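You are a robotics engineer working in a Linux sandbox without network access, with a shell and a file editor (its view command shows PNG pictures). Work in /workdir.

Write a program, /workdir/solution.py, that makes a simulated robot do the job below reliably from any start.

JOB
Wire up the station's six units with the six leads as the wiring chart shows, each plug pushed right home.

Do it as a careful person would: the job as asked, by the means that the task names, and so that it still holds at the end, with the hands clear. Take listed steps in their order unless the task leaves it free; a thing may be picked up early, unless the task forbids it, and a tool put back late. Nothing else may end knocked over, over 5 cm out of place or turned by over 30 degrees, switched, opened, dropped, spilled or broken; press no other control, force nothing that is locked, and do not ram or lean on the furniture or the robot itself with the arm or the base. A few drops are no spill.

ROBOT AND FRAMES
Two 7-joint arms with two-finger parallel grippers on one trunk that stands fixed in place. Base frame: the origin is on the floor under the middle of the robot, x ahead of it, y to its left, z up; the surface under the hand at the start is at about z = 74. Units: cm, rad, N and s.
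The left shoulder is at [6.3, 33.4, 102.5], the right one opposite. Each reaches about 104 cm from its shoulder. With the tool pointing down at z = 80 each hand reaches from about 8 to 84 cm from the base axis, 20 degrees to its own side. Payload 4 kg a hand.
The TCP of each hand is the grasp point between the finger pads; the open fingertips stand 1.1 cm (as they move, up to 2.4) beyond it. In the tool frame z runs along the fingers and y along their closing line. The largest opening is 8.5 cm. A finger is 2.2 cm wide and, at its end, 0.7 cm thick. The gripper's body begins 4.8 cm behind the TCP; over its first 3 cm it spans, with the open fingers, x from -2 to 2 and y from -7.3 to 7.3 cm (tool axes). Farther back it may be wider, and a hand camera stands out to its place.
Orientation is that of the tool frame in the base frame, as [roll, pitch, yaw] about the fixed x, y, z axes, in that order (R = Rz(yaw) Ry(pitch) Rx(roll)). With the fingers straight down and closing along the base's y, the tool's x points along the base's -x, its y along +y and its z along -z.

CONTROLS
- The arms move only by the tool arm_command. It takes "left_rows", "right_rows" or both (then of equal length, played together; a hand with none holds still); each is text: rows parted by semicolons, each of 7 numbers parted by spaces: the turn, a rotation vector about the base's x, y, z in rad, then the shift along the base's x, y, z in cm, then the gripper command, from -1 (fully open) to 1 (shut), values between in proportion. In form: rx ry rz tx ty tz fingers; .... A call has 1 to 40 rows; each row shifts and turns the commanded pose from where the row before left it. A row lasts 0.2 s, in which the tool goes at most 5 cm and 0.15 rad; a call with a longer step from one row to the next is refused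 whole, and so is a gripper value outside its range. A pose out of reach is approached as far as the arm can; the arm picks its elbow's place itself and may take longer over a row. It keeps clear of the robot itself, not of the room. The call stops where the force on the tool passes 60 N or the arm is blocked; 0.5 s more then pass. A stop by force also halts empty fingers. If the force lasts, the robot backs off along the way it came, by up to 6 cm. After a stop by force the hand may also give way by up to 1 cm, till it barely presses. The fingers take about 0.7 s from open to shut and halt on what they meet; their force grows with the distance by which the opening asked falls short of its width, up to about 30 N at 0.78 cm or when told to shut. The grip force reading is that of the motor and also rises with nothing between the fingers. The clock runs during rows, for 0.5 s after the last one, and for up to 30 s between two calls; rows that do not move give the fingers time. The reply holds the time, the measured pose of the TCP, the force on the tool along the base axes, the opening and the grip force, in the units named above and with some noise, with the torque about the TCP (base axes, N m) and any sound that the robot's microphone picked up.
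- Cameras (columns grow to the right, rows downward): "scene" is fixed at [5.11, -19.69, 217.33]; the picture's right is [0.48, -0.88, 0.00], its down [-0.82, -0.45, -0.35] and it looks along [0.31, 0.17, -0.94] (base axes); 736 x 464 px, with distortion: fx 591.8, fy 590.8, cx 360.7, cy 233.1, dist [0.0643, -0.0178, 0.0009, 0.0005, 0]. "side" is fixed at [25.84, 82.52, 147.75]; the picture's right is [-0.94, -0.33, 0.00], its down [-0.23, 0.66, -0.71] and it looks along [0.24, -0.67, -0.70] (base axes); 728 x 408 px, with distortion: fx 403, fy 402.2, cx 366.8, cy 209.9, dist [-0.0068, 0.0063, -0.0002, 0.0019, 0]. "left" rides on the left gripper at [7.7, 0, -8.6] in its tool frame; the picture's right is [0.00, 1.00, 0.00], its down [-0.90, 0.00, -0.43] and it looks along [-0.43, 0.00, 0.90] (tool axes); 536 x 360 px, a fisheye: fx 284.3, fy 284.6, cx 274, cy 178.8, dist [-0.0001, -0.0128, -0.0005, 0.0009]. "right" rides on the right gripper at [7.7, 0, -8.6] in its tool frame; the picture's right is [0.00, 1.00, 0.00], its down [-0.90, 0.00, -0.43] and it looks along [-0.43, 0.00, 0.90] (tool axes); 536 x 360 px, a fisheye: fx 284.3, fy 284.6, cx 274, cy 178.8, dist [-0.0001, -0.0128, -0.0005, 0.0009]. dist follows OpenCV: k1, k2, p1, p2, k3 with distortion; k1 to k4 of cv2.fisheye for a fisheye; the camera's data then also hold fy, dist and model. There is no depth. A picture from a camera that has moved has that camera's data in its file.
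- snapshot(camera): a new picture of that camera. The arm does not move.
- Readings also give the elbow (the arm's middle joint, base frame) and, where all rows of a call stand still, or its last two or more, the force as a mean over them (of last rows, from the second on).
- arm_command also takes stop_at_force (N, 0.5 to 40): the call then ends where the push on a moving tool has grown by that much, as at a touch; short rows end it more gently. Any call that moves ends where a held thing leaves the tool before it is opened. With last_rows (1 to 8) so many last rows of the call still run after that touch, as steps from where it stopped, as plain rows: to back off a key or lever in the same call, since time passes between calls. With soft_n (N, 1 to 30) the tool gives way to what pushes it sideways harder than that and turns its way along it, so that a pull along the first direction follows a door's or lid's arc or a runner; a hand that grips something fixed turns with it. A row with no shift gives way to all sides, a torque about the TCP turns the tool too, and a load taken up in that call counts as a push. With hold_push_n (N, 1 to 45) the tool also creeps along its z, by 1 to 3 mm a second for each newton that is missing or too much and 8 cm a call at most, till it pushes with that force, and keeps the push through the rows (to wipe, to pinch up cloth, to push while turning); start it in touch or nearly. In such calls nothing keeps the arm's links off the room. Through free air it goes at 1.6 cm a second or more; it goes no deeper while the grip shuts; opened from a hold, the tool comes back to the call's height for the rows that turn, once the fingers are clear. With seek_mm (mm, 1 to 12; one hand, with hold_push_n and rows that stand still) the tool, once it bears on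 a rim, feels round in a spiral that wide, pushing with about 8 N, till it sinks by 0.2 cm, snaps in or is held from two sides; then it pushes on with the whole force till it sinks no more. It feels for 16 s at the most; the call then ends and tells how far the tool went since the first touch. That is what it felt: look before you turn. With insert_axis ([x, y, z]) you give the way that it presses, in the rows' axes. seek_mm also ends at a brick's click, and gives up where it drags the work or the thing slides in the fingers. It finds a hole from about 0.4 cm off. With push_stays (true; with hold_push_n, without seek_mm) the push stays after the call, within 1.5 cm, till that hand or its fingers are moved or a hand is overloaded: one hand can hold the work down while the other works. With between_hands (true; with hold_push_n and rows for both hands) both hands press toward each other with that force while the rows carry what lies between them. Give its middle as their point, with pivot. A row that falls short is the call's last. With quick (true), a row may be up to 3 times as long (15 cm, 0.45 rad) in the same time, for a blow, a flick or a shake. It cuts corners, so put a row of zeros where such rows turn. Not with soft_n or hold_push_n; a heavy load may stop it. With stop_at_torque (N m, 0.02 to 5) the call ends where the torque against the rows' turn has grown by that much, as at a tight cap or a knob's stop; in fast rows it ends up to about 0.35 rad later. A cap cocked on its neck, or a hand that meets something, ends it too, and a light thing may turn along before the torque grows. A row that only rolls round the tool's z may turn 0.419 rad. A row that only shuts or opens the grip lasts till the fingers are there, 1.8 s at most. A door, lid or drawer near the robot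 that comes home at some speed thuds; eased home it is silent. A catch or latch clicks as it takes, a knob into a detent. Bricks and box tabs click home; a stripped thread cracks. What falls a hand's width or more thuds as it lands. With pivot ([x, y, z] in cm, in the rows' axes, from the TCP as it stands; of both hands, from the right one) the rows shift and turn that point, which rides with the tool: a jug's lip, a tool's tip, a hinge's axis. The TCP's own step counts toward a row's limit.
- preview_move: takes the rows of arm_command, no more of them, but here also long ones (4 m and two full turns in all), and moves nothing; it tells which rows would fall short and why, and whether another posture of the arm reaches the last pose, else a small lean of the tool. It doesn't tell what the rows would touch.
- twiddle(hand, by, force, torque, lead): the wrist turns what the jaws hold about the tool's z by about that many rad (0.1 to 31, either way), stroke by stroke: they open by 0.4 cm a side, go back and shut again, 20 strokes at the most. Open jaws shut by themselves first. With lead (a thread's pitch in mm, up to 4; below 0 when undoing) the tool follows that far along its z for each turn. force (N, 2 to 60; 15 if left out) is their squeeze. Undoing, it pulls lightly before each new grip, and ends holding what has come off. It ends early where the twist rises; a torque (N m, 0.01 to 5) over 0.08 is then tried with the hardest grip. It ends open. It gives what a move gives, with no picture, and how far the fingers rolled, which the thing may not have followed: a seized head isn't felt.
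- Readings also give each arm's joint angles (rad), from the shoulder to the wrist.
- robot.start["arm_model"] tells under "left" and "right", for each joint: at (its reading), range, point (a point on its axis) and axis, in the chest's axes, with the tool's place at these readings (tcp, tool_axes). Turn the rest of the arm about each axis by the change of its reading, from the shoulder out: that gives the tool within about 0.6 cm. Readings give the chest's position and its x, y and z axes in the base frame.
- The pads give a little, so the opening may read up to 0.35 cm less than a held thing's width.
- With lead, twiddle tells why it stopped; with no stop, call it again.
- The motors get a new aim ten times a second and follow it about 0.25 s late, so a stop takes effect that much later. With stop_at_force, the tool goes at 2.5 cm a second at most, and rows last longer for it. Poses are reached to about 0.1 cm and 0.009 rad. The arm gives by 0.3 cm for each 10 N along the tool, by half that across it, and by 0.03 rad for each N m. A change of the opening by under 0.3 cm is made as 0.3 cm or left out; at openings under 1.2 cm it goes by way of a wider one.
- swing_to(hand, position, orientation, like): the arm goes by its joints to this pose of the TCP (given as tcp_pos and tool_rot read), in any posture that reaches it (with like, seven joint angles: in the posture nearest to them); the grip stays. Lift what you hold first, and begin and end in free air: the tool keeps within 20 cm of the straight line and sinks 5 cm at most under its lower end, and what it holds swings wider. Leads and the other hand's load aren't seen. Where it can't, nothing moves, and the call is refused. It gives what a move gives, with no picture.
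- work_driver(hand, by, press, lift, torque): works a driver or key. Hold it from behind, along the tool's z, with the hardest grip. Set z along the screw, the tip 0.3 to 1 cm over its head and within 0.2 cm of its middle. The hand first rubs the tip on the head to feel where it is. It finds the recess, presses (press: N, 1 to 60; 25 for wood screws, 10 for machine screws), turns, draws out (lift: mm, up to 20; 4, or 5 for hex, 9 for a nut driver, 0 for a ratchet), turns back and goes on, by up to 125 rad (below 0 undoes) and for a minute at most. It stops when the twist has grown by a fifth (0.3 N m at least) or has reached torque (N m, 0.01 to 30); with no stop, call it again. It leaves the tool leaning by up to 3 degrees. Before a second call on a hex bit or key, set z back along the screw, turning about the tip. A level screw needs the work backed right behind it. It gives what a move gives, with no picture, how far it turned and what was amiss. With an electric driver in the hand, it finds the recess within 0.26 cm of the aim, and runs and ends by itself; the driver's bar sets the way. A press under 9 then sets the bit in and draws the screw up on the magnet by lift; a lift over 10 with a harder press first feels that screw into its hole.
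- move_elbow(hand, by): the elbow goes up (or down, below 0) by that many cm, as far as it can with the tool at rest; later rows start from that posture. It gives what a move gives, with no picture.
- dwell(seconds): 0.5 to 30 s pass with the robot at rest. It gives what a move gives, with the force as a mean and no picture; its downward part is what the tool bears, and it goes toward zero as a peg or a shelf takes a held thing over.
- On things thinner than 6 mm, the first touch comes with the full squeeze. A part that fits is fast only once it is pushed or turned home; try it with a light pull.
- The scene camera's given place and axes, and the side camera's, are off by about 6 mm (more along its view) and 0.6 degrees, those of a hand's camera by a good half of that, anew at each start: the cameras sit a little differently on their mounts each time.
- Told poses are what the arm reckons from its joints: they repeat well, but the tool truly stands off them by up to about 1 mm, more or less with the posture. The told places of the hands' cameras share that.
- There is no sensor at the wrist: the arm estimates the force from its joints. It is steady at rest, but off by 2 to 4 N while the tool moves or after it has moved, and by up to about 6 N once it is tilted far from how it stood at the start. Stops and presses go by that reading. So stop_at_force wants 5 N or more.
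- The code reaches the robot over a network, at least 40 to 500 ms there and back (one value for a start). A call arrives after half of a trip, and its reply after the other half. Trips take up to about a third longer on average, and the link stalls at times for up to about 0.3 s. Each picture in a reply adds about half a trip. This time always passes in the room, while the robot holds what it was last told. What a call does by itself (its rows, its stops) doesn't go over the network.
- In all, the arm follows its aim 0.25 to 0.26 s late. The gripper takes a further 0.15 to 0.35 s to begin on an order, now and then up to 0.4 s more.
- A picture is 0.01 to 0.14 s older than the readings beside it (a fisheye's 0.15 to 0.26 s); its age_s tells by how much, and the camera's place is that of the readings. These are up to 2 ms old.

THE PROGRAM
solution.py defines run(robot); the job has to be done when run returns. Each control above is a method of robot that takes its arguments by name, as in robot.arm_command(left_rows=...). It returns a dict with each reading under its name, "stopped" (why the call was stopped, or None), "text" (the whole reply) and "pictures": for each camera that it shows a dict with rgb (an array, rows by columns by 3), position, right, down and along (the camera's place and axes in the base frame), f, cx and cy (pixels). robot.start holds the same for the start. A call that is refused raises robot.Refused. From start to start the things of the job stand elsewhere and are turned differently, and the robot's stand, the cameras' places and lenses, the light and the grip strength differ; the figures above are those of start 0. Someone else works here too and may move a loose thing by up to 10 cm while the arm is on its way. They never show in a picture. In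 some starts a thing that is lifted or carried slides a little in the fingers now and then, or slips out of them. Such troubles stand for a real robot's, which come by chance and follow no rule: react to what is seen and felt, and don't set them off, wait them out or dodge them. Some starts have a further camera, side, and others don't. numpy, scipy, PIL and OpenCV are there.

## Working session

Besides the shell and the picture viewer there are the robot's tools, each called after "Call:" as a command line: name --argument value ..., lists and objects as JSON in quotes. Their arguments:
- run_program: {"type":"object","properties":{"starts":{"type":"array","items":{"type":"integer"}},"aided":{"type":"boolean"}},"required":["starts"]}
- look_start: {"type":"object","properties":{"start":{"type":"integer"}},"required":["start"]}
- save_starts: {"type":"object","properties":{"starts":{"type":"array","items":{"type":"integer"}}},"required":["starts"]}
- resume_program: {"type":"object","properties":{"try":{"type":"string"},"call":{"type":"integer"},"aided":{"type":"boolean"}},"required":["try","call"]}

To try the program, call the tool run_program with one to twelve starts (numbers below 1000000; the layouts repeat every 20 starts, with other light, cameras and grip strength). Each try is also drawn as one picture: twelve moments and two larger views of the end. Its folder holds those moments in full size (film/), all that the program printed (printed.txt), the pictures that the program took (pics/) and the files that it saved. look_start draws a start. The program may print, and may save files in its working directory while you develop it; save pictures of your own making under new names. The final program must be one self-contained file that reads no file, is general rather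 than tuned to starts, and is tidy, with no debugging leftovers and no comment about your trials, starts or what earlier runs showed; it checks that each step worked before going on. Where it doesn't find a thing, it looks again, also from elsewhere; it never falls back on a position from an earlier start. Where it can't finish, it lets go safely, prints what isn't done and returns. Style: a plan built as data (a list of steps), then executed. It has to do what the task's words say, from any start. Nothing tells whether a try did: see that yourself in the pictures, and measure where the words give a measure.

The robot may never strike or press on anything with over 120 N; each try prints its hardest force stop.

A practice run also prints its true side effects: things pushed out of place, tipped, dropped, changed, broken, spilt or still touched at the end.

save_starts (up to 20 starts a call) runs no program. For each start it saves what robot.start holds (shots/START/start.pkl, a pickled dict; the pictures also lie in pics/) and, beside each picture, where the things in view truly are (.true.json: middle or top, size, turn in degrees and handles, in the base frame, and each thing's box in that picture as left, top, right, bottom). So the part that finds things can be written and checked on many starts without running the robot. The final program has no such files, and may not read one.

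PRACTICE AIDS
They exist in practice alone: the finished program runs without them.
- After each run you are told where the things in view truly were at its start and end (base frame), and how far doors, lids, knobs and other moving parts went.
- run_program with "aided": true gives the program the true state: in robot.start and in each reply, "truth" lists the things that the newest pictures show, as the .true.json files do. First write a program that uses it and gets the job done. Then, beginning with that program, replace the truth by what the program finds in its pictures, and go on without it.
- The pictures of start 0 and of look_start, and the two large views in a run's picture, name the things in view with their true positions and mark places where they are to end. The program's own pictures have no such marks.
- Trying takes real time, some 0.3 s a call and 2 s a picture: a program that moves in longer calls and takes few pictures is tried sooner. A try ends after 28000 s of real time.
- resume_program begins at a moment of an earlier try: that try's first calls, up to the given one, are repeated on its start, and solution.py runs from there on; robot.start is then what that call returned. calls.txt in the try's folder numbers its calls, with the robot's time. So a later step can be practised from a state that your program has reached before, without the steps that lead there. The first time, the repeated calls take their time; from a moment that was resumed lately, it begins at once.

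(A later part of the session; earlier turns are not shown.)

```bash
cd /workdir && cp -r src old/src_031 && cat src/g_job.py
```

```text
# ---------------------------------------------------------------- the work

CARRY_HEIGHT = 8.0  # a held plug is lifted this far, clear of the plugs that are already in
PUSH = 28  # N, to seat a plug
HOME_GAP = 0.1  # a plug that is seen to stand out farther than this is pressed again
SURE = 0.72  # how well a plug's silhouette has to fit, to be surely no piece of cord
TRIES = 20  # for one lead
ROLL = 1.15  # a plug that is rolled this far comes to lie on its next face
READY_PLACES = [(46, 33, 34), (46, 20, 34), (46, 45, 34), (38, 33, 34), (46, 33, 42), (52, 28, 38)]
# Views of the sockets: the point looked at (y from the middle of a hand's half of the row), distance, yaw, tilt.
SOCKET_VIEWS = [(0.5, 27, 0.0, 0.2), (12.5, 21, 0.0, 0.4), (4.5, 24, -0.6, 0.4), (-9.5, 24, 0.6, 0.4),
                (-17.5, 21, 0.0, 0.4)]
# Views of the table: the camera's distance before the row, and from the row's middle.
TABLE_VIEWS = [(22, 24), (20, 36), (24, 14), (27, 30), (16, 19)]

# What a plug is moved for. socket: None if it is only in the way; other: the lead's other loose plug; pictures: of the
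# table; stretch: whether the cord is to be stretched out; roll: the angle to roll the plug by; snag: a point that the
# whole lead is to be drawn past.
Errand = namedtuple("Errand", "socket other pictures stretch roll snag", defaults=(False, 0.0, None))


def remedy(history):
    """What to do with a plug after these outcomes of the tries so far, and which way to roll it.

    A bunched-up cord twists and tips its plug over; stretched out, it mostly turns the plug back. If not, the plug
    is rolled, either way in turn: the cord's twist may undo one of them.
    """
    if history[-1:] == ["tipped"]:
        return "stretch", (-1, 0, 1)[history.count("tipped") % 3]
    if history[-2:] == ["refused", "refused"]:
        return "stretch", 0
    return "tow" if history[-2:] == ["missed", "missed"] else "put in", 0


class Wiring:
    """The steps of the job, and what is known about the station as it goes on."""

    def __init__(self, robot):
        self.robot, self.arms = robot, Arms(robot)
        self.station, self.seated = None, set()
        self.flops = []  # places where the fingers got no hold
        self.phantoms = {colour: [] for colour in CHART}  # places where a closer look found no plug
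        self.dice = np.random.default_rng(0)

    def free_sockets(self, colour):
        """The lead's sockets that still lack their plug, from left to right."""
        return sorted(set(CHART[colour]) - self.seated, key=lambda name: -self.station.sockets[name][1])

    def anchor(self, colour):
        """Where the cord of a lead that is plugged in at one end comes down to the table, or None."""
        for name in self.seated.intersection(CHART[colour]):
            return self.station.sockets[name] - 10 * self.station.axes[:, 0]
        return None

    def finished(self):
        return [colour for colour in CHART if not self.free_sockets(colour)]

    def among_loops(self, points):
        return any(self.station.under_loop(colour, points, 1.0).any() for colour in self.finished())

    # ------------------------------------------------------------ moving and looking

    def go(self, **poses):
        """Opens the hands and moves the named ones to their poses. A hand that is not named gets out of the way."""
        rows = {}
        for hand in HANDS:
            self.arms.opening[hand] = FULL_OPENING
            pose = poses.get(hand, (np.array([40.0, 52.0 * SIDE[hand], TABLE_Z + 30]), tool_axes(0, 0)))
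            rows[hand] = self.arms.rows(hand, [pose]) + [np.zeros(6)]
        if self.arms.send(rows):
            raise Setback("a hand was stopped on its way")

    def get_ready(self):
        """Brings both arms into the working posture. The robot does not find a way to every place."""
        for hand in HANDS:
            for x, y, z in READY_PLACES * 2:
                if not self.arms.in_posture(hand):
                    with contextlib.suppress(self.robot.Refused):
                        self.arms.swing(hand, np.array([x, y * SIDE[hand], TABLE_Z + z]))
            if not self.arms.in_posture(hand):
                raise Setback("the %s arm does not get into its working posture" % hand)

    def obstacles(self, but=()):
        """The units and the plugs that are in, as boxes in the station's frame."""
        places = [self.station.to_own(self.station.sockets[name]) for name in self.seated if name not in but]
        return np.array([*unit_boxes(), *[(place - (4.6, 0.9, 0.8), place + (0, 0.9, 0.8)) for place in places]])

    def look(self, hand, but=(), gloss=False):
        place, axes = self.arms.pose(hand)
        solids = [self.station.to_base(corners(*box)) for box in self.obstacles(but)]
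        solids += [place + corners(low - 0.2, high + 0.2) @ axes.T
                   for low, high in hand_boxes(self.arms.width(hand))[:-2]]
        return Layers(self.arms.look(hand), self.station, solids, gloss)

    def view_from(self, hand, target, offset, tilt):
        """The hand's pose for a look at the target from about that offset, as near to it as the arm reaches."""
        poses = [camera_pose(target + self.station.axes @ (offset - back * X), self.station.yaw, tilt + back / 24)
                 for back in (0, 2, -2, 4, -4, 6, 8, 10)]
        return max(poses, key=lambda pose: min(self.arms.reach_to_spare(hand, pose), 1.0))

    def best_hand(self, poses):
        """The hand that has the most reach to spare at these poses."""
        return max(HANDS, key=lambda hand: min(self.arms.reach_to_spare(hand, pose) for pose in poses))

    def hand_for(self, *places):
        """The hand that best reaches these places on the table, and the air above them."""
        return self.best_hand([(place + height * Z, tool_axes(0, 0)) for place in places for height in (2, 14)])

    def gap(self, pose, opening):
        """How far the hand would be from the units and the plugs that are in."""
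        points = pose[0] + hand_points(round(opening, 1)) @ pose[1].T
        return gap_to_boxes(self.station.to_own(points), self.obstacles())

    def look_at_table(self, number):
        before, aside = TABLE_VIEWS[number % len(TABLE_VIEWS)]
        poses = {hand: camera_pose(self.station.to_base([-before, aside * SIDE[hand], 36]), self.station.yaw, -0.05)
                 for hand in HANDS}
        self.go(**poses)
        if not all(map(self.arms.in_posture, HANDS)):
            self.get_ready()
            self.go(**poses)
        TAG[0] = 'survey'  # DEV
        return [self.look(hand) for hand in HANDS]

    # ------------------------------------------------------------ getting to know the station

    def find_station(self):
        views = [View(self.robot.start["pictures"][hand]) for hand in HANDS]
        for x, y in ((40, 22), (50, 30), (34, 12)):
            self.station, fit = find_station(views)
            log('station', self.station.origin.round(2), round(fit, 2))  # DEV
            if fit > 0.4:
                return
            self.go(**{hand: (np.array([x, y * SIDE[hand], TABLE_Z + 34]), tool_axes(0, 0)) for hand in HANDS})
            views = [self.arms.look(hand) for hand in HANDS]
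        raise Setback("the row of units is not in sight")

    def feel_table(self):
        """Touches a bare spot of the table with each hand, to learn its height."""
        pictures, heights = self.look_at_table(0), []
        for hand in HANDS:
            anywhere = Plug(COLOURS[0], self.station.to_base([20, 24 * SIDE[hand], 0]), 0.0, 0.0, 0.0, 0.0)
            spots = grid(self.station.to_base([0, 24 * SIDE[hand], 0]), *self.station.axes.T[:2],
                         np.arange(-22.0, -7), np.arange(-20.0, 21)).reshape(-1, 3)
            room = Clutter(pictures, self.station, anywhere, stereo=False).room("any", spots)
            poses = [(spot + fingertip(1.5) * Z, tool_axes(self.station.yaw, 0)) for spot in spots]
            spare = np.array([self.arms.reach_to_spare(hand, pose) for pose in poses])
            pose = poses[np.argmax(np.minimum(room, 3.5) + 0.15 * np.minimum(spare, 15))]
            self.go(**{hand: raised(pose, 14)})
            self.arms.opening[hand] = 1.5
            self.arms.move(hand, raised(pose, 5), step=2.0)
            if self.arms.creep(hand, raised(pose, -3), step=0.3):
                heights.append(self.arms.pose(hand)[0][2] - fingertip(1.5))
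            self.arms.move(hand, raised(pose, 14))
        log('table', heights)  # DEV
        if not heights:
            raise Setback("no table under the hands")
        table = np.mean([height for height in heights if height < min(heights) + 0.25])
        self.station = Station(*self.station.origin[:2], self.station.yaw, table)

    def measure_sockets(self):
        views = {hand: [] for hand in HANDS}
        for shift in (0.0, 4.0, -4.0):
            for y, distance, yaw, tilt in SOCKET_VIEWS:
                yaw += self.station.yaw
                sight = distance * tool_axes(yaw, tilt) @ (-0.31, 0, 0.95)
                self.go(**{hand: camera_pose(self.station.to_base([0, 21.5 * SIDE[hand] + y + shift, SOCKET_HEIGHT])
                                             - sight, yaw, tilt) for hand in HANDS})
                TAG[0] = 'cal'  # DEV
                for hand in HANDS:
                    views[hand].append(self.arms.look(hand))
            self.station, self.arms.mount, seen = calibrate(self.station, views)
            log('sockets', self.station.origin.round(2), round(self.station.yaw, 4), len(seen))  # DEV
            pickle.dump((self.station.origin, self.station.yaw, self.station.sockets), open('station.pk', 'wb'))  # DEV
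            if len(seen) >= len(SOCKETS) - 1:
                return
        if len(seen) < len(SOCKETS) / 2:
            raise Setback("the sockets are not where the units' model has them")

    # ------------------------------------------------------------ finding a plug and a grasp

    def loose_plugs(self, colour, pictures, view):
        """The lead's loose plugs from left to right, and the newest pictures. Looks further if some do not show."""
        count, found = len(self.free_sockets(colour)), []
        for more in range(len(TABLE_VIEWS)):
            pictures = self.look_at_table(view + more) if more else pictures
            found += [((plug.score > SURE) + plug.score - np.linalg.norm(plug.place - layers.view.place) / 100, plug)
                      for layers in pictures for plug in find_plugs(layers, self.station, colour)]
            plugs = []
            for _, plug in sorted(found, key=lambda pair: -pair[0]):
                if (len(plugs) < count and all(np.linalg.norm(plug.place - other.place) > 3.5 for other in plugs)
                        and all(np.linalg.norm(plug.place - place) > 1.0 for place in self.phantoms[colour])):
                    plugs.append(plug)
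            if sum(plug.score > SURE for plug in plugs) == count:
                break
        log('##', colour, [(self.station.to_own(p.place)[:2].round(1).tolist(), round(float(p.yaw), 2), round(float(p.score), 2)) for p in plugs])  # DEV
        plugs = [plug for plug in plugs if plug.score > SURE] or plugs or [self.far_end(colour, pictures)]
        return sorted(plugs, key=lambda plug: -plug.place[1]), pictures

    def far_end(self, colour, pictures):
        """A stand-in for a plug that does not show: the point of the lead that is farthest from its sockets."""
        root = self.anchor(colour)
        root = self.station.sockets[CHART[colour][0]] if root is None else root
        clutter = Clutter(pictures, self.station, Plug(colour, root, 0.0, 0.0, 0.0, 0.0), stereo=False)
        pieces, count = ndimage.label(ndimage.binary_dilation(clutter.own, iterations=8))
        if not count:
            raise Setback("the %s lead is not in sight" % colour, "lost")
        cells = clutter.spots[clutter.own & (pieces == np.bincount(pieces[clutter.own]).argmax())]
        end = cells[np.linalg.norm(cells - root, axis=1).argmax()]
        return Plug(colour, end + KINDS[colour].height / 2 * Z, math.atan2(*(end - root)[1::-1]), 0.0, 0.0, 0.0)

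    def inspect(self, hand, plug):
        """Looks at a plug from two sides. Returns its pose and what lies round it."""
        self.go(**{hand: self.view_from(hand, plug.place, np.array([-1.0, 0.0, 24.0]), -0.15)})
        TAG[0] = 'over'  # DEV
        pictures = [self.look(hand)]
        if plug.score:
            seen, plug = plug, fit_plug(plug, pictures, margins=(1.2, 0.5))
            if plug.score < 0.5 and seen.score > SURE:
                self.phantoms[plug.colour].append(seen.place)
                raise Setback("the plug is not where it was")
        sides = [self.view_from(hand, plug.place, np.array([-9.0, 9.0 * side, 22.0]), 0.0) for side in (1, -1)]
        self.go(**{hand: max(sides, key=lambda pose: self.arms.reach_to_spare(hand, pose))})
        TAG[0] = 'aside'  # DEV
        pictures.append(self.look(hand))
        if plug.score:
            flat = fit_either_way(plug, pictures, margins=(0.5,))
            propped = fit_plug(flat, pictures, (0, 1, 2, 3, 4), margins=(0.5,))
            plug = propped if propped.score > flat.score + 0.06 else flat
            log('  fit %.2f %.2f' % (flat.score, propped.score), truth_of(plug))  # DEV
        pickle.dump((tuple(plug), self.seated), open('plug%03d.pk' % (_N[0] - 1), 'wb'))  # DEV
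        return plug, Clutter(pictures, self.station, plug, stereo=True)

    def at_socket(self, grasp, socket, out=0.0, up=0.0):
        """The hand's pose that has the plug in line with the socket, that far out of it and above it."""
        place = self.station.sockets[socket] - (grasp.plug.kind.length / 2 + out) * self.station.axes[:, 0]
        return grasp.carrying(place + up * Z, self.station.axes)

    def body_grasp(self, plug, socket, hands, clutter=None):
        """The best grasp by the plug's body with which one of the hands can put it in, or None."""
        for grasp in body_grasps(plug, self.station.origin[2]) if abs(plug.yaw) < 3.0 else []:
            home = self.at_socket(grasp, socket)
            poses = (grasp.pose, raised(grasp.pose, CARRY_HEIGHT), home, self.at_socket(grasp, socket, 6, 4))
            for hand in hands:
                if (min(self.arms.reach_to_spare(hand, pose) for pose in poses) > 0
                        and (clutter is None or body_is_free(grasp, clutter))
                        and self.gap(grasp.pose, grasp.opening) > 0.4 and self.gap(home, plug.kind.width + 1) > 0.1):
                    return grasp._replace(hand=hand)
        return None

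    def draw_out(self, grasp):
        """The hand's pose once it has drawn the plug out from under what lies on it, and away from the row.

        The fingers only go up where they would come too near the units, or hook the loop of a finished lead.
        """
        shift = -3.5 * ahead(grasp.plug.yaw) @ self.station.axes
        x = self.station.to_own([grasp.plug.place, grasp.pose[0]])[:, 0]
< truncated lines 258-437 >
...'nosnap'; arms.look(hand)  # DEV
            holds = shove(-2.0, TOUCH)
            if arms.width(hand) < 0.5:
                raise Setback("the plug slipped out of the fingers")
            if holds:
                log('  holds')  # DEV
                shove(3.5, PUSH)
                return "snapped" if arms.heard("snap") else "stuck"
        return None

    def put_in(self, grasp, errand, crowded):
        """Takes a plug by its body and seats it. A plug that does not go in is laid down again.

        The width of the grip tells whether the plug lies flat, unless another plug is near enough to be caught too.
        """
        hand, kind, socket = grasp.hand, grasp.plug.kind, errand.socket
        width = self.take(grasp)
        on_its_side = kind.height - 0.13 < width < (kind.width + kind.height) / 2
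        on_an_edge = kind.width + 0.22 < width < math.hypot(kind.width, kind.height) + 0.1
        if not kind.round and (on_its_side or on_an_edge and not crowded):
            raise Setback("the plug does not lie flat", "tipped")
        if not kind.width - 0.13 < width < kind.width + (0.13 if kind.round else 0.23):
            raise Setback("the fingers hold something else than the plug's body")
        lifted = raised(grasp.pose, CARRY_HEIGHT)
        clear = lifted[0] - max(self.station.to_own(grasp.plug.place)[0] + 8, 0) * self.station.axes[:, 0], lifted[1]
        self.carry(hand, lifted, clear, self.at_socket(grasp, socket, 6, 4), self.at_socket(grasp, socket, 4))
        TAG[0] = 'held'; self.arms.look(hand)  # DEV
        outcome = self.push_home(grasp, socket)
        if not outcome:
            self.carry(hand, self.at_socket(grasp, socket, 6), step=0.5)
            self.lay_down(grasp, errand)
            raise Setback("the plug does not go in", "refused")
        self.seated.add(socket)
        self.release(hand, kind.width + 1.0)
        self.check(grasp.plug.colour, socket, doubt=outcome == "stuck")

    # ------------------------------------------------------------ checking a plug

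    def plug_in_socket(self, colour, socket):
        """Looks down on a socket. Returns the hand that looked, and the plug in the socket or None."""
        kind, station = KINDS[colour], self.station
        home = Plug(colour, station.sockets[socket] - kind.length / 2 * station.axes[:, 0], station.yaw, 0.0, 0.0, 0.0)
        for offset in ((-3.5, 0.0, 21.0), (-3.0, 3.5, 22.0), (-3.0, -3.5, 22.0)):
            choices = [(hand, camera_pose(home.place + station.axes @ offset, station.yaw + yaw, 0.0))
                       for yaw in (0.0, 0.7, -0.7, 1.4, -1.4) for hand in HANDS]
            hand, pose = max(choices, key=lambda choice: min(self.arms.reach_to_spare(*choice), 1.0)
                             + 0.01 * self.arms.reach_to_spare(choice[0], choices[0][1]))
            self.go(**{hand: pose})
            TAG[0] = 'seated'  # DEV
            plug = fit_plug(home, [self.look(hand, but=[socket], gloss=colour == "black")])
            log('  seated', socket, '%.2f' % plug.score, (plug.place - home.place).round(2), truth_of(home))  # DEV
            if plug.score > 0.55 and np.linalg.norm(plug.place - home.place) < 1.0 and abs(plug.yaw - home.yaw) < 0.3:
                return hand, plug
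        return hand, None

    def check(self, colour, socket, doubt=False):
        """Makes sure that the plug is right home; if not, or in doubt, straightens it and presses it again.

        Returns whether it was home at once.
        """
        for presses, pitch in enumerate((0.0, 0.05, -0.05)):
            hand, plug = self.plug_in_socket(colour, socket)
            if plug is None:
                self.seated.discard(socket)
                return False
            out = (self.station.sockets[socket] - plug.place) @ self.station.axes[:, 0] - plug.kind.length / 2
            if out < HOME_GAP and (presses or not doubt):
                return presses == 0
            plug = plug._replace(place=plug.place - 2 * pitch * Z, pitch=pitch)
            grasp = body_grasps(plug, plug.place[2] - plug.kind.height / 2 - 0.2)[0]._replace(hand=hand)
            self.take(grasp)
            self.arms.move(hand, self.at_socket(grasp, socket, out), spin=0.04)
            self.arms.move(hand, self.at_socket(grasp, socket, -3.3), step=0.25, stop_at_force=PUSH + 4 * presses)
            log('  pressed', 'snap' in self.arms.sounds)  # DEV
            self.release(hand, grasp.opening)
            if not self.arms.heard("snap") and out < 2 * HOME_GAP:
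                return presses == 0
        return False

    def take_stock(self):
        """After the sound of a plug coming out, finds which one it was."""
        if self.arms.heard("pop"):
            mark('POP')  # DEV
            for colour, sockets in CHART.items():
                for socket in self.seated.intersection(sockets):
                    self.check(colour, socket)

    # ------------------------------------------------------------ the steps

    def attempt(self, action, *arguments):
        """Tries an action. Returns its outcome, or the setback that it met, with the hands free again."""
        if self.arms.reply['t'] > 2200: raise TimeUp()  # DEV
        try:
            self.take_stock()
            return action(*arguments)
        except (Setback, self.robot.Refused, ValueError, IndexError, cv2.error) as error:
            log('  SETBACK', repr(error), '' if isinstance(error, Setback) else traceback.format_exc()); mark('!(%s)' % str(error)[-22:])  # DEV
            self.let_go()
            return error if isinstance(error, Setback) else Setback(str(error))

    def persist(self, action, colour, times):
        """Repeats an action until it finds nothing left to do. It is told how many setbacks it has met."""
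        setbacks = 0
        for _ in range(times):
            outcome = self.attempt(action, colour, setbacks)
            if outcome is True:
                return
            setbacks += isinstance(outcome, Setback)

    def snags(self, plugs, pictures):
        """The points where a loose lead may be threaded through a finished loop that is far from its own sockets."""
        snags, sockets = np.zeros((0, 3)), [self.station.sockets[name] for name in CHART[plugs[0].colour]]
        for loop in self.finished():
            lying = leads_within(pictures, self.station, functools.partial(self.station.under_loop, loop))
            own = lying[plugs[0].colour]
            own = own[cdist(own, [plug.place for plug in plugs]).max(1) < CORD_LENGTH + 4]
            touching = own[cdist(own, lying[loop]).min(1, initial=9.0) < 0.7]
            log('    snag', loop, '%.1f %.1f %.1f' % (length_of(own), length_of(touching), cdist(touching, sockets).sum(1).max(initial=0)))  # DEV
            if length_of(own) > 4 and length_of(touching) > 0.6:
                snags = np.concatenate([snags, touching])
        return snags if cdist(snags, sockets).sum(1).max(initial=0) > CORD_LENGTH + 18 else snags[:0]

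    def draw_from_loops(self, colour, number):
        """Pulls a loose lead toward its sockets, out of the loops that it lies in. Returns whether it lay free."""
        plugs, pictures = self.loose_plugs(colour, self.look_at_table(number), number)
        snags = self.snags(plugs, pictures)
        if not len(snags):
            return True
        socket = max(CHART[colour], key=lambda name: np.linalg.norm(self.station.sockets[name] - snags.mean(0)))
        way = math.copysign(1, self.station.sockets[socket][1] - snags[:, 1].mean())
        plug = max(plugs, key=lambda plug: way * plug.place[1])
        snag = snags[cdist(snags, [plug.place]).argmin()]
        goal = self.station.to_base([-20, self.station.to_own(snag)[1] + way * (CORD_LENGTH + 5), 0])
        hand = self.hand_for(plug.place, goal)
        self.tow(self.towing_grasp(hand, *self.inspect(hand, plug), number), Errand(socket, None, pictures, snag=snag))
        mark(colour[0] + '<')  # DEV
        return False

    def move_one_aside(self, colour, number):
        """Moves one end of a loose lead away from where this lead will hang. Returns whether none lay there."""
        pictures, region = self.look_at_table(number), functools.partial(self.station.under_loop, colour, margin=-3)
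        others = [other for other, points in leads_within(pictures, self.station, region).items()
                  if other != colour and self.anchor(other) is None and length_of(points) > 5]
        log('#### room for', colour, others)  # DEV
        if not others:
            return True
        plugs, pictures = self.loose_plugs(others[number % len(others)], pictures, number)
        plugs.sort(key=lambda plug: -self.station.to_own(plug.place)[0])
        hand = self.hand_for(plugs[0].place)
        self.tow(self.towing_grasp(hand, *self.inspect(hand, plugs[0]), number),
                 Errand(None, plugs[1] if len(plugs) > 1 else None, pictures))
        mark(plugs[0].colour[0] + '>')  # DEV
        return False

    def untangle(self, colour):
        """Frees this lead from the finished ones, so that it does not tug at them when it is lifted."""
        if self.finished():
            self.persist(self.draw_from_loops, colour, 4)

    def make_room(self, colour):
        """Clears the table where this lead will hang, so that no other lead is caught under it."""
        self.persist(self.move_one_aside, colour, 6)

    def choose_plug(self, plugs, misses):
        """Which of a lead's loose plugs comes next, and its socket."""
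        free = self.free_sockets(plugs[0].colour)
        if len(plugs) < len(free):
            free = [min(free, key=lambda name: np.linalg.norm(self.station.sockets[name] - plugs[0].place))]
        pairs = list(zip(plugs, free))
        # The end that has to go outward comes first: it draws the other end along.
        if sum(plug.place[1] - self.station.sockets[name][1] for plug, name in pairs) > 0:
            pairs.reverse()
        pairs.sort(key=lambda pair: self.body_grasp(*pair, HANDS) is None)
        return pairs[misses // 2 % len(pairs)]

    def advance(self, colour, history):
        """Does the next thing for a lead: puts a plug in, or first moves it. Returns which it did."""
        misses, (what, way) = history.count("missed"), remedy(history)
        plugs, pictures = self.loose_plugs(colour, self.look_at_table(misses), misses)
        plug, socket = self.choose_plug(plugs, misses)
        other = next((other for other in plugs if other is not plug), None)
        errand = Errand(socket, other, pictures, what == "stretch")
        poses = [(plug.place + 2 * Z, tool_axes(plug.yaw, 0.1)), (plug.place + 14 * Z, tool_axes(0, 0))]
        if self.body_grasp(plug, socket, HANDS):
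            poses.append((self.station.sockets[socket] + 2 * Z, tool_axes(self.station.yaw, 0.15)))
        hand = self.best_hand(poses)
        plug, clutter = self.inspect(hand, plug)
        if what == "put in" and plug.score > 0.55:
            grasp = self.body_grasp(plug, socket, [hand], clutter)
            if grasp and self.arms.can_follow(hand, raised(grasp.pose, 12), grasp.pose):
                log('  body', hand, socket, 'cost %.2f lean %.1f open %.1f' % (grasp.cost, grasp.plug.roll, grasp.opening))  # DEV
                self.put_in(grasp, errand, crowded=clutter.room("thick", plug.place) < 2.5)
                mark(colour[0] + '+')  # DEV
                return "in" if socket in self.seated else "refused"
        grasp = sleeve_grasp(plug, -0.25 * way, self.station.origin[2])._replace(hand=hand)
        log('  sleeve', way, crowding(grasp, clutter))  # DEV
        if errand.stretch and not plug.kind.round and crowding(grasp, clutter) < 4 and self.can_take(grasp):
            self.tow(grasp, errand._replace(roll=ROLL * way))
            mark(colour[0] + '@%d' % way)  # DEV
            return "moved"
        choose = self.towing_grasp if what == "put in" and history.count("moved") % 2 == 0 else self.cord_grasp
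        self.tow(choose(hand, plug, clutter, len(history)), errand)
        mark(colour[0] + '~@'[errand.stretch])  # DEV
        return "moved"

    def connect(self, colour):
        """Puts both plugs of a lead in."""
        history, trouble = [], Setback("the plugs cannot be brought to their sockets")
        for _ in range(TRIES):
            if not self.free_sockets(colour) or history.count("lost") > 2:
                break
            outcome = self.attempt(self.advance, colour, history)
            if isinstance(outcome, Setback):
                outcome, trouble = outcome.sort, outcome
            history = [] if outcome == "in" else history + [outcome]
        if self.free_sockets(colour):
            raise trouble

    def check_all(self):
        """Looks at every plug and mends what is amiss, until one round finds all of them home."""
        for _ in range(4):
            self.arms.heard("pop")
            doubtful = [colour for colour, sockets in CHART.items() for socket in sockets
                        if socket in self.seated and self.attempt(self.check, colour, socket) is not True]
            amiss = [colour for colour in CHART if colour in doubtful or self.free_sockets(colour)]
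            if not amiss:
                return
            mark('amiss %s' % amiss)  # DEV
            for colour in amiss:
                self.attempt(self.connect, colour)
        raise Setback("not seen to be right home: " + ", ".join(amiss))


Step = namedtuple("Step", "title action arguments vital")


def make_plan():
    plan = [Step("get the arms ready", Wiring.get_ready, (), True),
            Step("find the station", Wiring.find_station, (), True),
            Step("feel the table's height", Wiring.feel_table, (), True),
            Step("measure the sockets", Wiring.measure_sockets, (), True)]
    for colour in ("yellow", "white", "green", "orange", "black", "red"):
        plan += [Step("untangle the %s lead" % colour, Wiring.untangle, (colour,), False),
                 Step("make room for the %s lead" % colour, Wiring.make_room, (colour,), False),
                 Step("connect the %s lead" % colour, Wiring.connect, (colour,), False)]
    return plan + [Step("check every plug", Wiring.check_all, (), False),
                   Step("take the hands away", Wiring.go, (), False)]


def run(robot):
    wiring = Wiring(robot)
    for step in make_plan():
        try:
            step.action(wiring, *step.arguments)
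        except TimeUp: print('TIME UP'); wiring.go(); break  # DEV
        except (Setback, robot.Refused) as error:
            print("Could not %s: %s." % (step.title, error))
            wiring.let_go()
            if step.vital:
                break
    missing = ["%s in %s %s" % (colour, *name) for colour, names in CHART.items() for name in names
               if name not in wiring.seated]
    print("Not plugged in: " + ", ".join(missing) if missing else "All twelve plugs are in.")
    print('t', wiring.arms.reply['t'])  # DEV
```

```bash
cd /workdir && sed -n 255,440p src/g_job.py
```

```text
        """
        shift = -3.5 * ahead(grasp.plug.yaw) @ self.station.axes
        x = self.station.to_own([grasp.plug.place, grasp.pose[0]])[:, 0]
        shift[0] = max(min(shift[0], -9 - x[0]), min(TABLE_EDGE + 3 - x.min(), 0), -12)
        path = np.linspace(grasp.pose[0], grasp.pose[0] + self.station.axes @ shift, 7)
        tight = min(self.gap((place, grasp.pose[1]), grasp.opening) for place in path[3::3]) < 0.4
        return path[0 if tight or self.among_loops(path) else -1] + 1.6 * Z, grasp.pose[1]

    def can_take(self, grasp):
        """Whether the hand can get to this grasp, clear of the units, and draw the plug out."""
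        if self.gap(grasp.pose, grasp.opening) < 0.4:
            return False
        drawn = self.draw_out(grasp)
        return (min(self.arms.reach_to_spare(grasp.hand, pose) for pose in (grasp.pose, drawn)) > 0
                and self.arms.can_follow(grasp.hand, raised(grasp.pose, 12), grasp.pose, drawn))

    def flops_at(self, grasp):
        """How many grasps near this one have failed since the last one that held."""
        return sum(np.linalg.norm((place - grasp.pose[0])[:2]) < 1.5 for place in self.flops)

    def cord_grasp(self, hand, plug, clutter, tries):
        """The best grasp by the cord near the plug. The more tries there have been, the more the choice varies."""
        roots = [self.station.sockets[name] for name in CHART[plug.colour] if name in self.seated]
        spots = [spot for spot in clutter.cord_spots(18) if all(np.linalg.norm(spot[0] - root) > 12 for root in roots)]
        grasps = [grasp._replace(hand=hand, cost=grasp.cost + 0.5 * tries * self.dice.random() + 2 * self.flops_at(grasp)
                                 + crowding(grasp, clutter) * (2 if self.among_loops(grasp.pose[0]) else 1))
                  for grasp in cord_grasps(plug, spots, self.station.origin[2])]
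        for grasp in sorted(grasps, key=lambda grasp: grasp.cost):
            if self.can_take(grasp):
                log('  cord', hand, 'cost %.2f open %.1f' % (grasp.cost, grasp.opening), self.station.to_own(grasp.pose[0]).round(1), 'yaw %.2f' % yaw_of(grasp.pose[1]))  # DEV
                return grasp
        raise Setback("no way to take hold of the lead")

    def towing_grasp(self, hand, plug, clutter, tries):
        """A grasp by which to move a plug: by either end of its body, which keeps it flat, or else by its cord."""
        facings = [plug._replace(yaw=yaw) for yaw in (plug.yaw, wrap(plug.yaw + math.pi)) if abs(yaw) < 2.2]
        for facing in facings if plug.score > SURE else []:
            for grasp in body_grasps(facing, self.station.origin[2]):
                upright, grasp = grasp.plug.roll == plug.roll, grasp._replace(hand=hand, plug=plug)
                if upright and not self.flops_at(grasp) and body_is_free(grasp, clutter) and self.can_take(grasp):
                    log('  by body', hand, 'cost %.2f' % grasp.cost, self.station.to_own(grasp.pose[0]).round(1))  # DEV
                    return grasp
        return self.cord_grasp(hand, plug, clutter, tries)

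    def leash(self, plug, errand):
        """The point that a plug's cord runs to, and the least and the most distance at which to lay the plug down."""
        anchor = self.anchor(plug.colour)
        if errand.snag is not None:
            return errand.snag, CORD_LENGTH + 10, CORD_LENGTH + 15
        if anchor is not None:
            return (anchor, CORD_LENGTH - 1, CORD_LENGTH) if errand.stretch else (anchor, 20.0, 25.0)
        anchor = errand.other.place if errand.other else plug.place - 30 * ahead(plug.yaw)
        least = CORD_LENGTH + 6 if errand.stretch else max(np.linalg.norm(plug.place - anchor) - 1.5, 24.0)
        return anchor, least, least + 5

    def spots_for(self, grasp, errand):
        """Spots to lay the plug down at, its heading at each, and what each costs.

        The plug is to have room round it, and its cord is to be neither taut nor bunched up.
        """
        plug, station = grasp.plug, self.station
        anchor, least, most = self.leash(plug, errand)
        _, y, z = station.to_own(plug.place)
        spots = grid(station.to_base([0, 0, z]), *station.axes.T[:2], np.arange(TABLE_EDGE + 5, -8.5),
                     np.arange(max(y - 30, -56), min(y + 30, 56))).reshape(-1, 3)
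        away, held = (spots - anchor)[:, :2], yaw_of(grasp.pose[1])
        bearing = math.atan2(*(plug.place - anchor)[1::-1])
        twists = wrap(np.arctan2(away[:, 1], away[:, 0]) - bearing) + errand.stretch * wrap(bearing - plug.yaw)
        yaws = plug.yaw + np.clip(twists, -2.4 - held, 2.4 - held)
        lines = spots + np.arange(-4.0, 3.5)[:, None, None] * np.stack([np.cos(yaws), np.sin(yaws), 0 * yaws], 1)
        room = np.minimum(Clutter(errand.pictures, station, plug, stereo=False).room("foreign", lines), 3.5)
        span = np.linalg.norm(away, axis=1)
        costs = (0.03 * np.linalg.norm(spots - plug.place, axis=1) + 0.3 * np.maximum(least - span, 0)
                 + 0.6 * np.maximum(span - most, 0) + 1.5 * np.maximum(abs(wrap(yaws)) - 2.0, 0)
                 - room.min(0) - 0.3 * room.mean(0) + 0.3 * self.dice.random(len(spots)))
        if errand.snag is not None:
            costs += 1.5 * np.maximum(least - span, 0)
        if errand.stretch:
            costs += 2.0 * (abs(plug.yaw + twists - yaws) + abs(span - np.clip(span, least, most)))
        elif errand.socket:
            costs += 0.06 * np.maximum(np.linalg.norm(spots - station.sockets[errand.socket], axis=1) - 15, 0)
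        else:
            costs += 1.5 * np.maximum(station.to_own(spots)[:, 0] + 20, 0)
        return spots, yaws, costs

    def clear_spot(self, grasp, errand):
        """The hand's pose that lays the plug down at the best spot within its reach, if need be turned aside.

        The more cord hangs from the fingers, the farther they keep from the table's edge.
        """
        plug, swerves, refused = grasp.plug, np.array([0.0, 0.6, -0.6, 1.2, -1.2]), []
        limit = TABLE_EDGE + 1.5 + min(np.linalg.norm((grasp.pose[0] - plug.place)[:2]), 9.0)
        spots, yaws, costs = self.spots_for(grasp, errand)
        for choice in np.argsort(costs[:, None] + 5 * abs(swerves), axis=None):
            spot, swerve = spots[choice // len(swerves)], swerves[choice % len(swerves)]
            if any(swerve == angle and np.linalg.norm(spot - place) < 3 for place, angle in refused):
                continue
            heading = turn(Z, yaws[choice // len(swerves)] + swerve - plug.yaw)
            pose = grasp.carrying(spot + 0.5 * abs(errand.roll) * Z, heading @ plug.axes @ turn(X, errand.roll))
            if (self.station.to_own(pose[0])[0] > limit and self.arms.reach_to_spare(grasp.hand, pose) > 2
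                    and self.gap(pose, grasp.opening) > 1.0):
                if self.arms.can_follow(grasp.hand, raised(pose, CARRY_HEIGHT), pose):
                    log('  spot', self.station.to_own(pose[0]).round(1), 'yaw %.2f span %.1f swerve %.1f refused %d' % (yaw_of(pose[1]), np.linalg.norm((spot - self.leash(plug, errand)[0])[:2]), swerve, len(refused)))  # DEV
                    return pose
                refused.append((spot, swerve))
        raise Setback("no room to lay the plug down")

    # ------------------------------------------------------------ handling a plug

    def take(self, grasp):
        """Comes down on a grasp and shuts the fingers. Returns the width of what they hold."""
        arms, hand = self.arms, grasp.hand
        self.flops.append(grasp.pose[0])
        arms.opening[hand] = grasp.opening
        arms.move(hand, raised(grasp.pose, 12))
        arms.reach(hand, raised(grasp.pose, 5))
        arms.creep(hand, grasp.pose)
        log('  down', (arms.pose(hand)[0] - grasp.pose[0]).round(2))  # DEV
        if arms.pose(hand)[0][2] > grasp.pose[0][2] + 0.3:
            raise Setback("the fingers came down on something")
        arms.grip(hand, 0)
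        TAG[0] = 'shut'; arms.look(hand); log('  width', arms.width(hand))  # DEV
        if arms.width(hand) < 0.05:
            raise Setback("the fingers shut on nothing")
        self.flops.clear()
        return arms.width(hand)

    def carry(self, hand, *poses, step=1.0):
        if self.arms.creep(hand, *poses, step=step) or self.arms.width(hand) < 0.05:
            raise Setback("the lead caught or slipped")

    def release(self, hand, opening):
        self.arms.grip(hand, opening)
        place, axes = self.arms.aim[hand]
        self.arms.move(hand, (place - 3 * axes[:, 2], axes), step=1.0)
        self.arms.move(hand, (np.array([*self.arms.aim[hand][0][:2], self.station.origin[2] + 16]), axes))

    def let_go(self):
        """Sets down whatever a hand holds, and raises the hand."""
        for hand in HANDS:
            (place, axes), shut = self.arms.aim[hand], self.arms.opening[hand] == 0
            if shut and self.arms.width(hand) > 0.05 and place[2] > self.station.origin[2] + 3.2:
                self.arms.creep(hand, (np.array([*place[:2], self.station.origin[2] + 2.9]), axes))
            if shut or place[2] < TABLE_Z + 13:
                self.release(hand, self.arms.width(hand) + 1.0 if shut else self.arms.opening[hand])

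    def lay_down(self, grasp, errand):
        """Carries what the hand holds to a clear spot, and lets go of it there."""
        hand, pose = grasp.hand, self.clear_spot(grasp, errand)
        place, axes = self.arms.aim[hand]
        self.carry(hand, (np.array([*place[:2], pose[0][2] + CARRY_HEIGHT]), axes), raised(pose, CARRY_HEIGHT))
        TAG[0] = 'tow'; self.arms.look(hand)  # DEV
        self.arms.creep(hand, raised(pose, 0.2))
        self.release(hand, grasp.opening)

    def tow(self, grasp, errand):
        """Takes hold of a lead, and moves its plug to a clear spot."""
        self.take(grasp)
        self.carry(grasp.hand, raised(grasp.pose, 1.6), self.draw_out(grasp), step=0.5)
        self.lay_down(grasp, errand)

    def push_home(self, grasp, socket):
        """Feels the held plug into the socket and pushes. Returns "snapped", "stuck" (it only holds) or None."""
        arms, hand, kind, inward = self.arms, grasp.hand, grasp.plug.kind, self.station.axes[:, 0]
        before = self.at_socket(grasp, socket, kind.nose[0] + 0.4)
        nose = self.station.sockets[socket] - 0.4 * inward - before[0]

        def shove(distance, force):
            place, axes = arms.aim[hand]
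            return arms.move(hand, (place + distance * inward, axes), step=0.25, stop_at_force=force)

        arms.heard("snap")
        for width in (5, 9):
            arms.reach(hand, before, step=1.0)
            arms.rest(hand, 2, hold_push_n=PUSH, seek_mm=width, insert_axis=inward.tolist(), pivot=nose.tolist())
            log('  seek', 'snap' in arms.sounds, (arms.pose(hand)[0] - self.at_socket(grasp, socket)[0]).round(2))  # DEV
            if arms.heard("snap"):
                return "snapped"
            shove(3.5, PUSH)
            log('  push', 'snap' in arms.sounds, (arms.pose(hand)[0] - self.at_socket(grasp, socket)[0]).round(2))  # DEV
            if arms.heard("snap"):
                return "snapped"
            TAG[0] = 'nosnap'; arms.look(hand)  # DEV
            holds = shove(-2.0, TOUCH)
            if arms.width(hand) < 0.5:
                raise Setback("the plug slipped out of the fingers")
```

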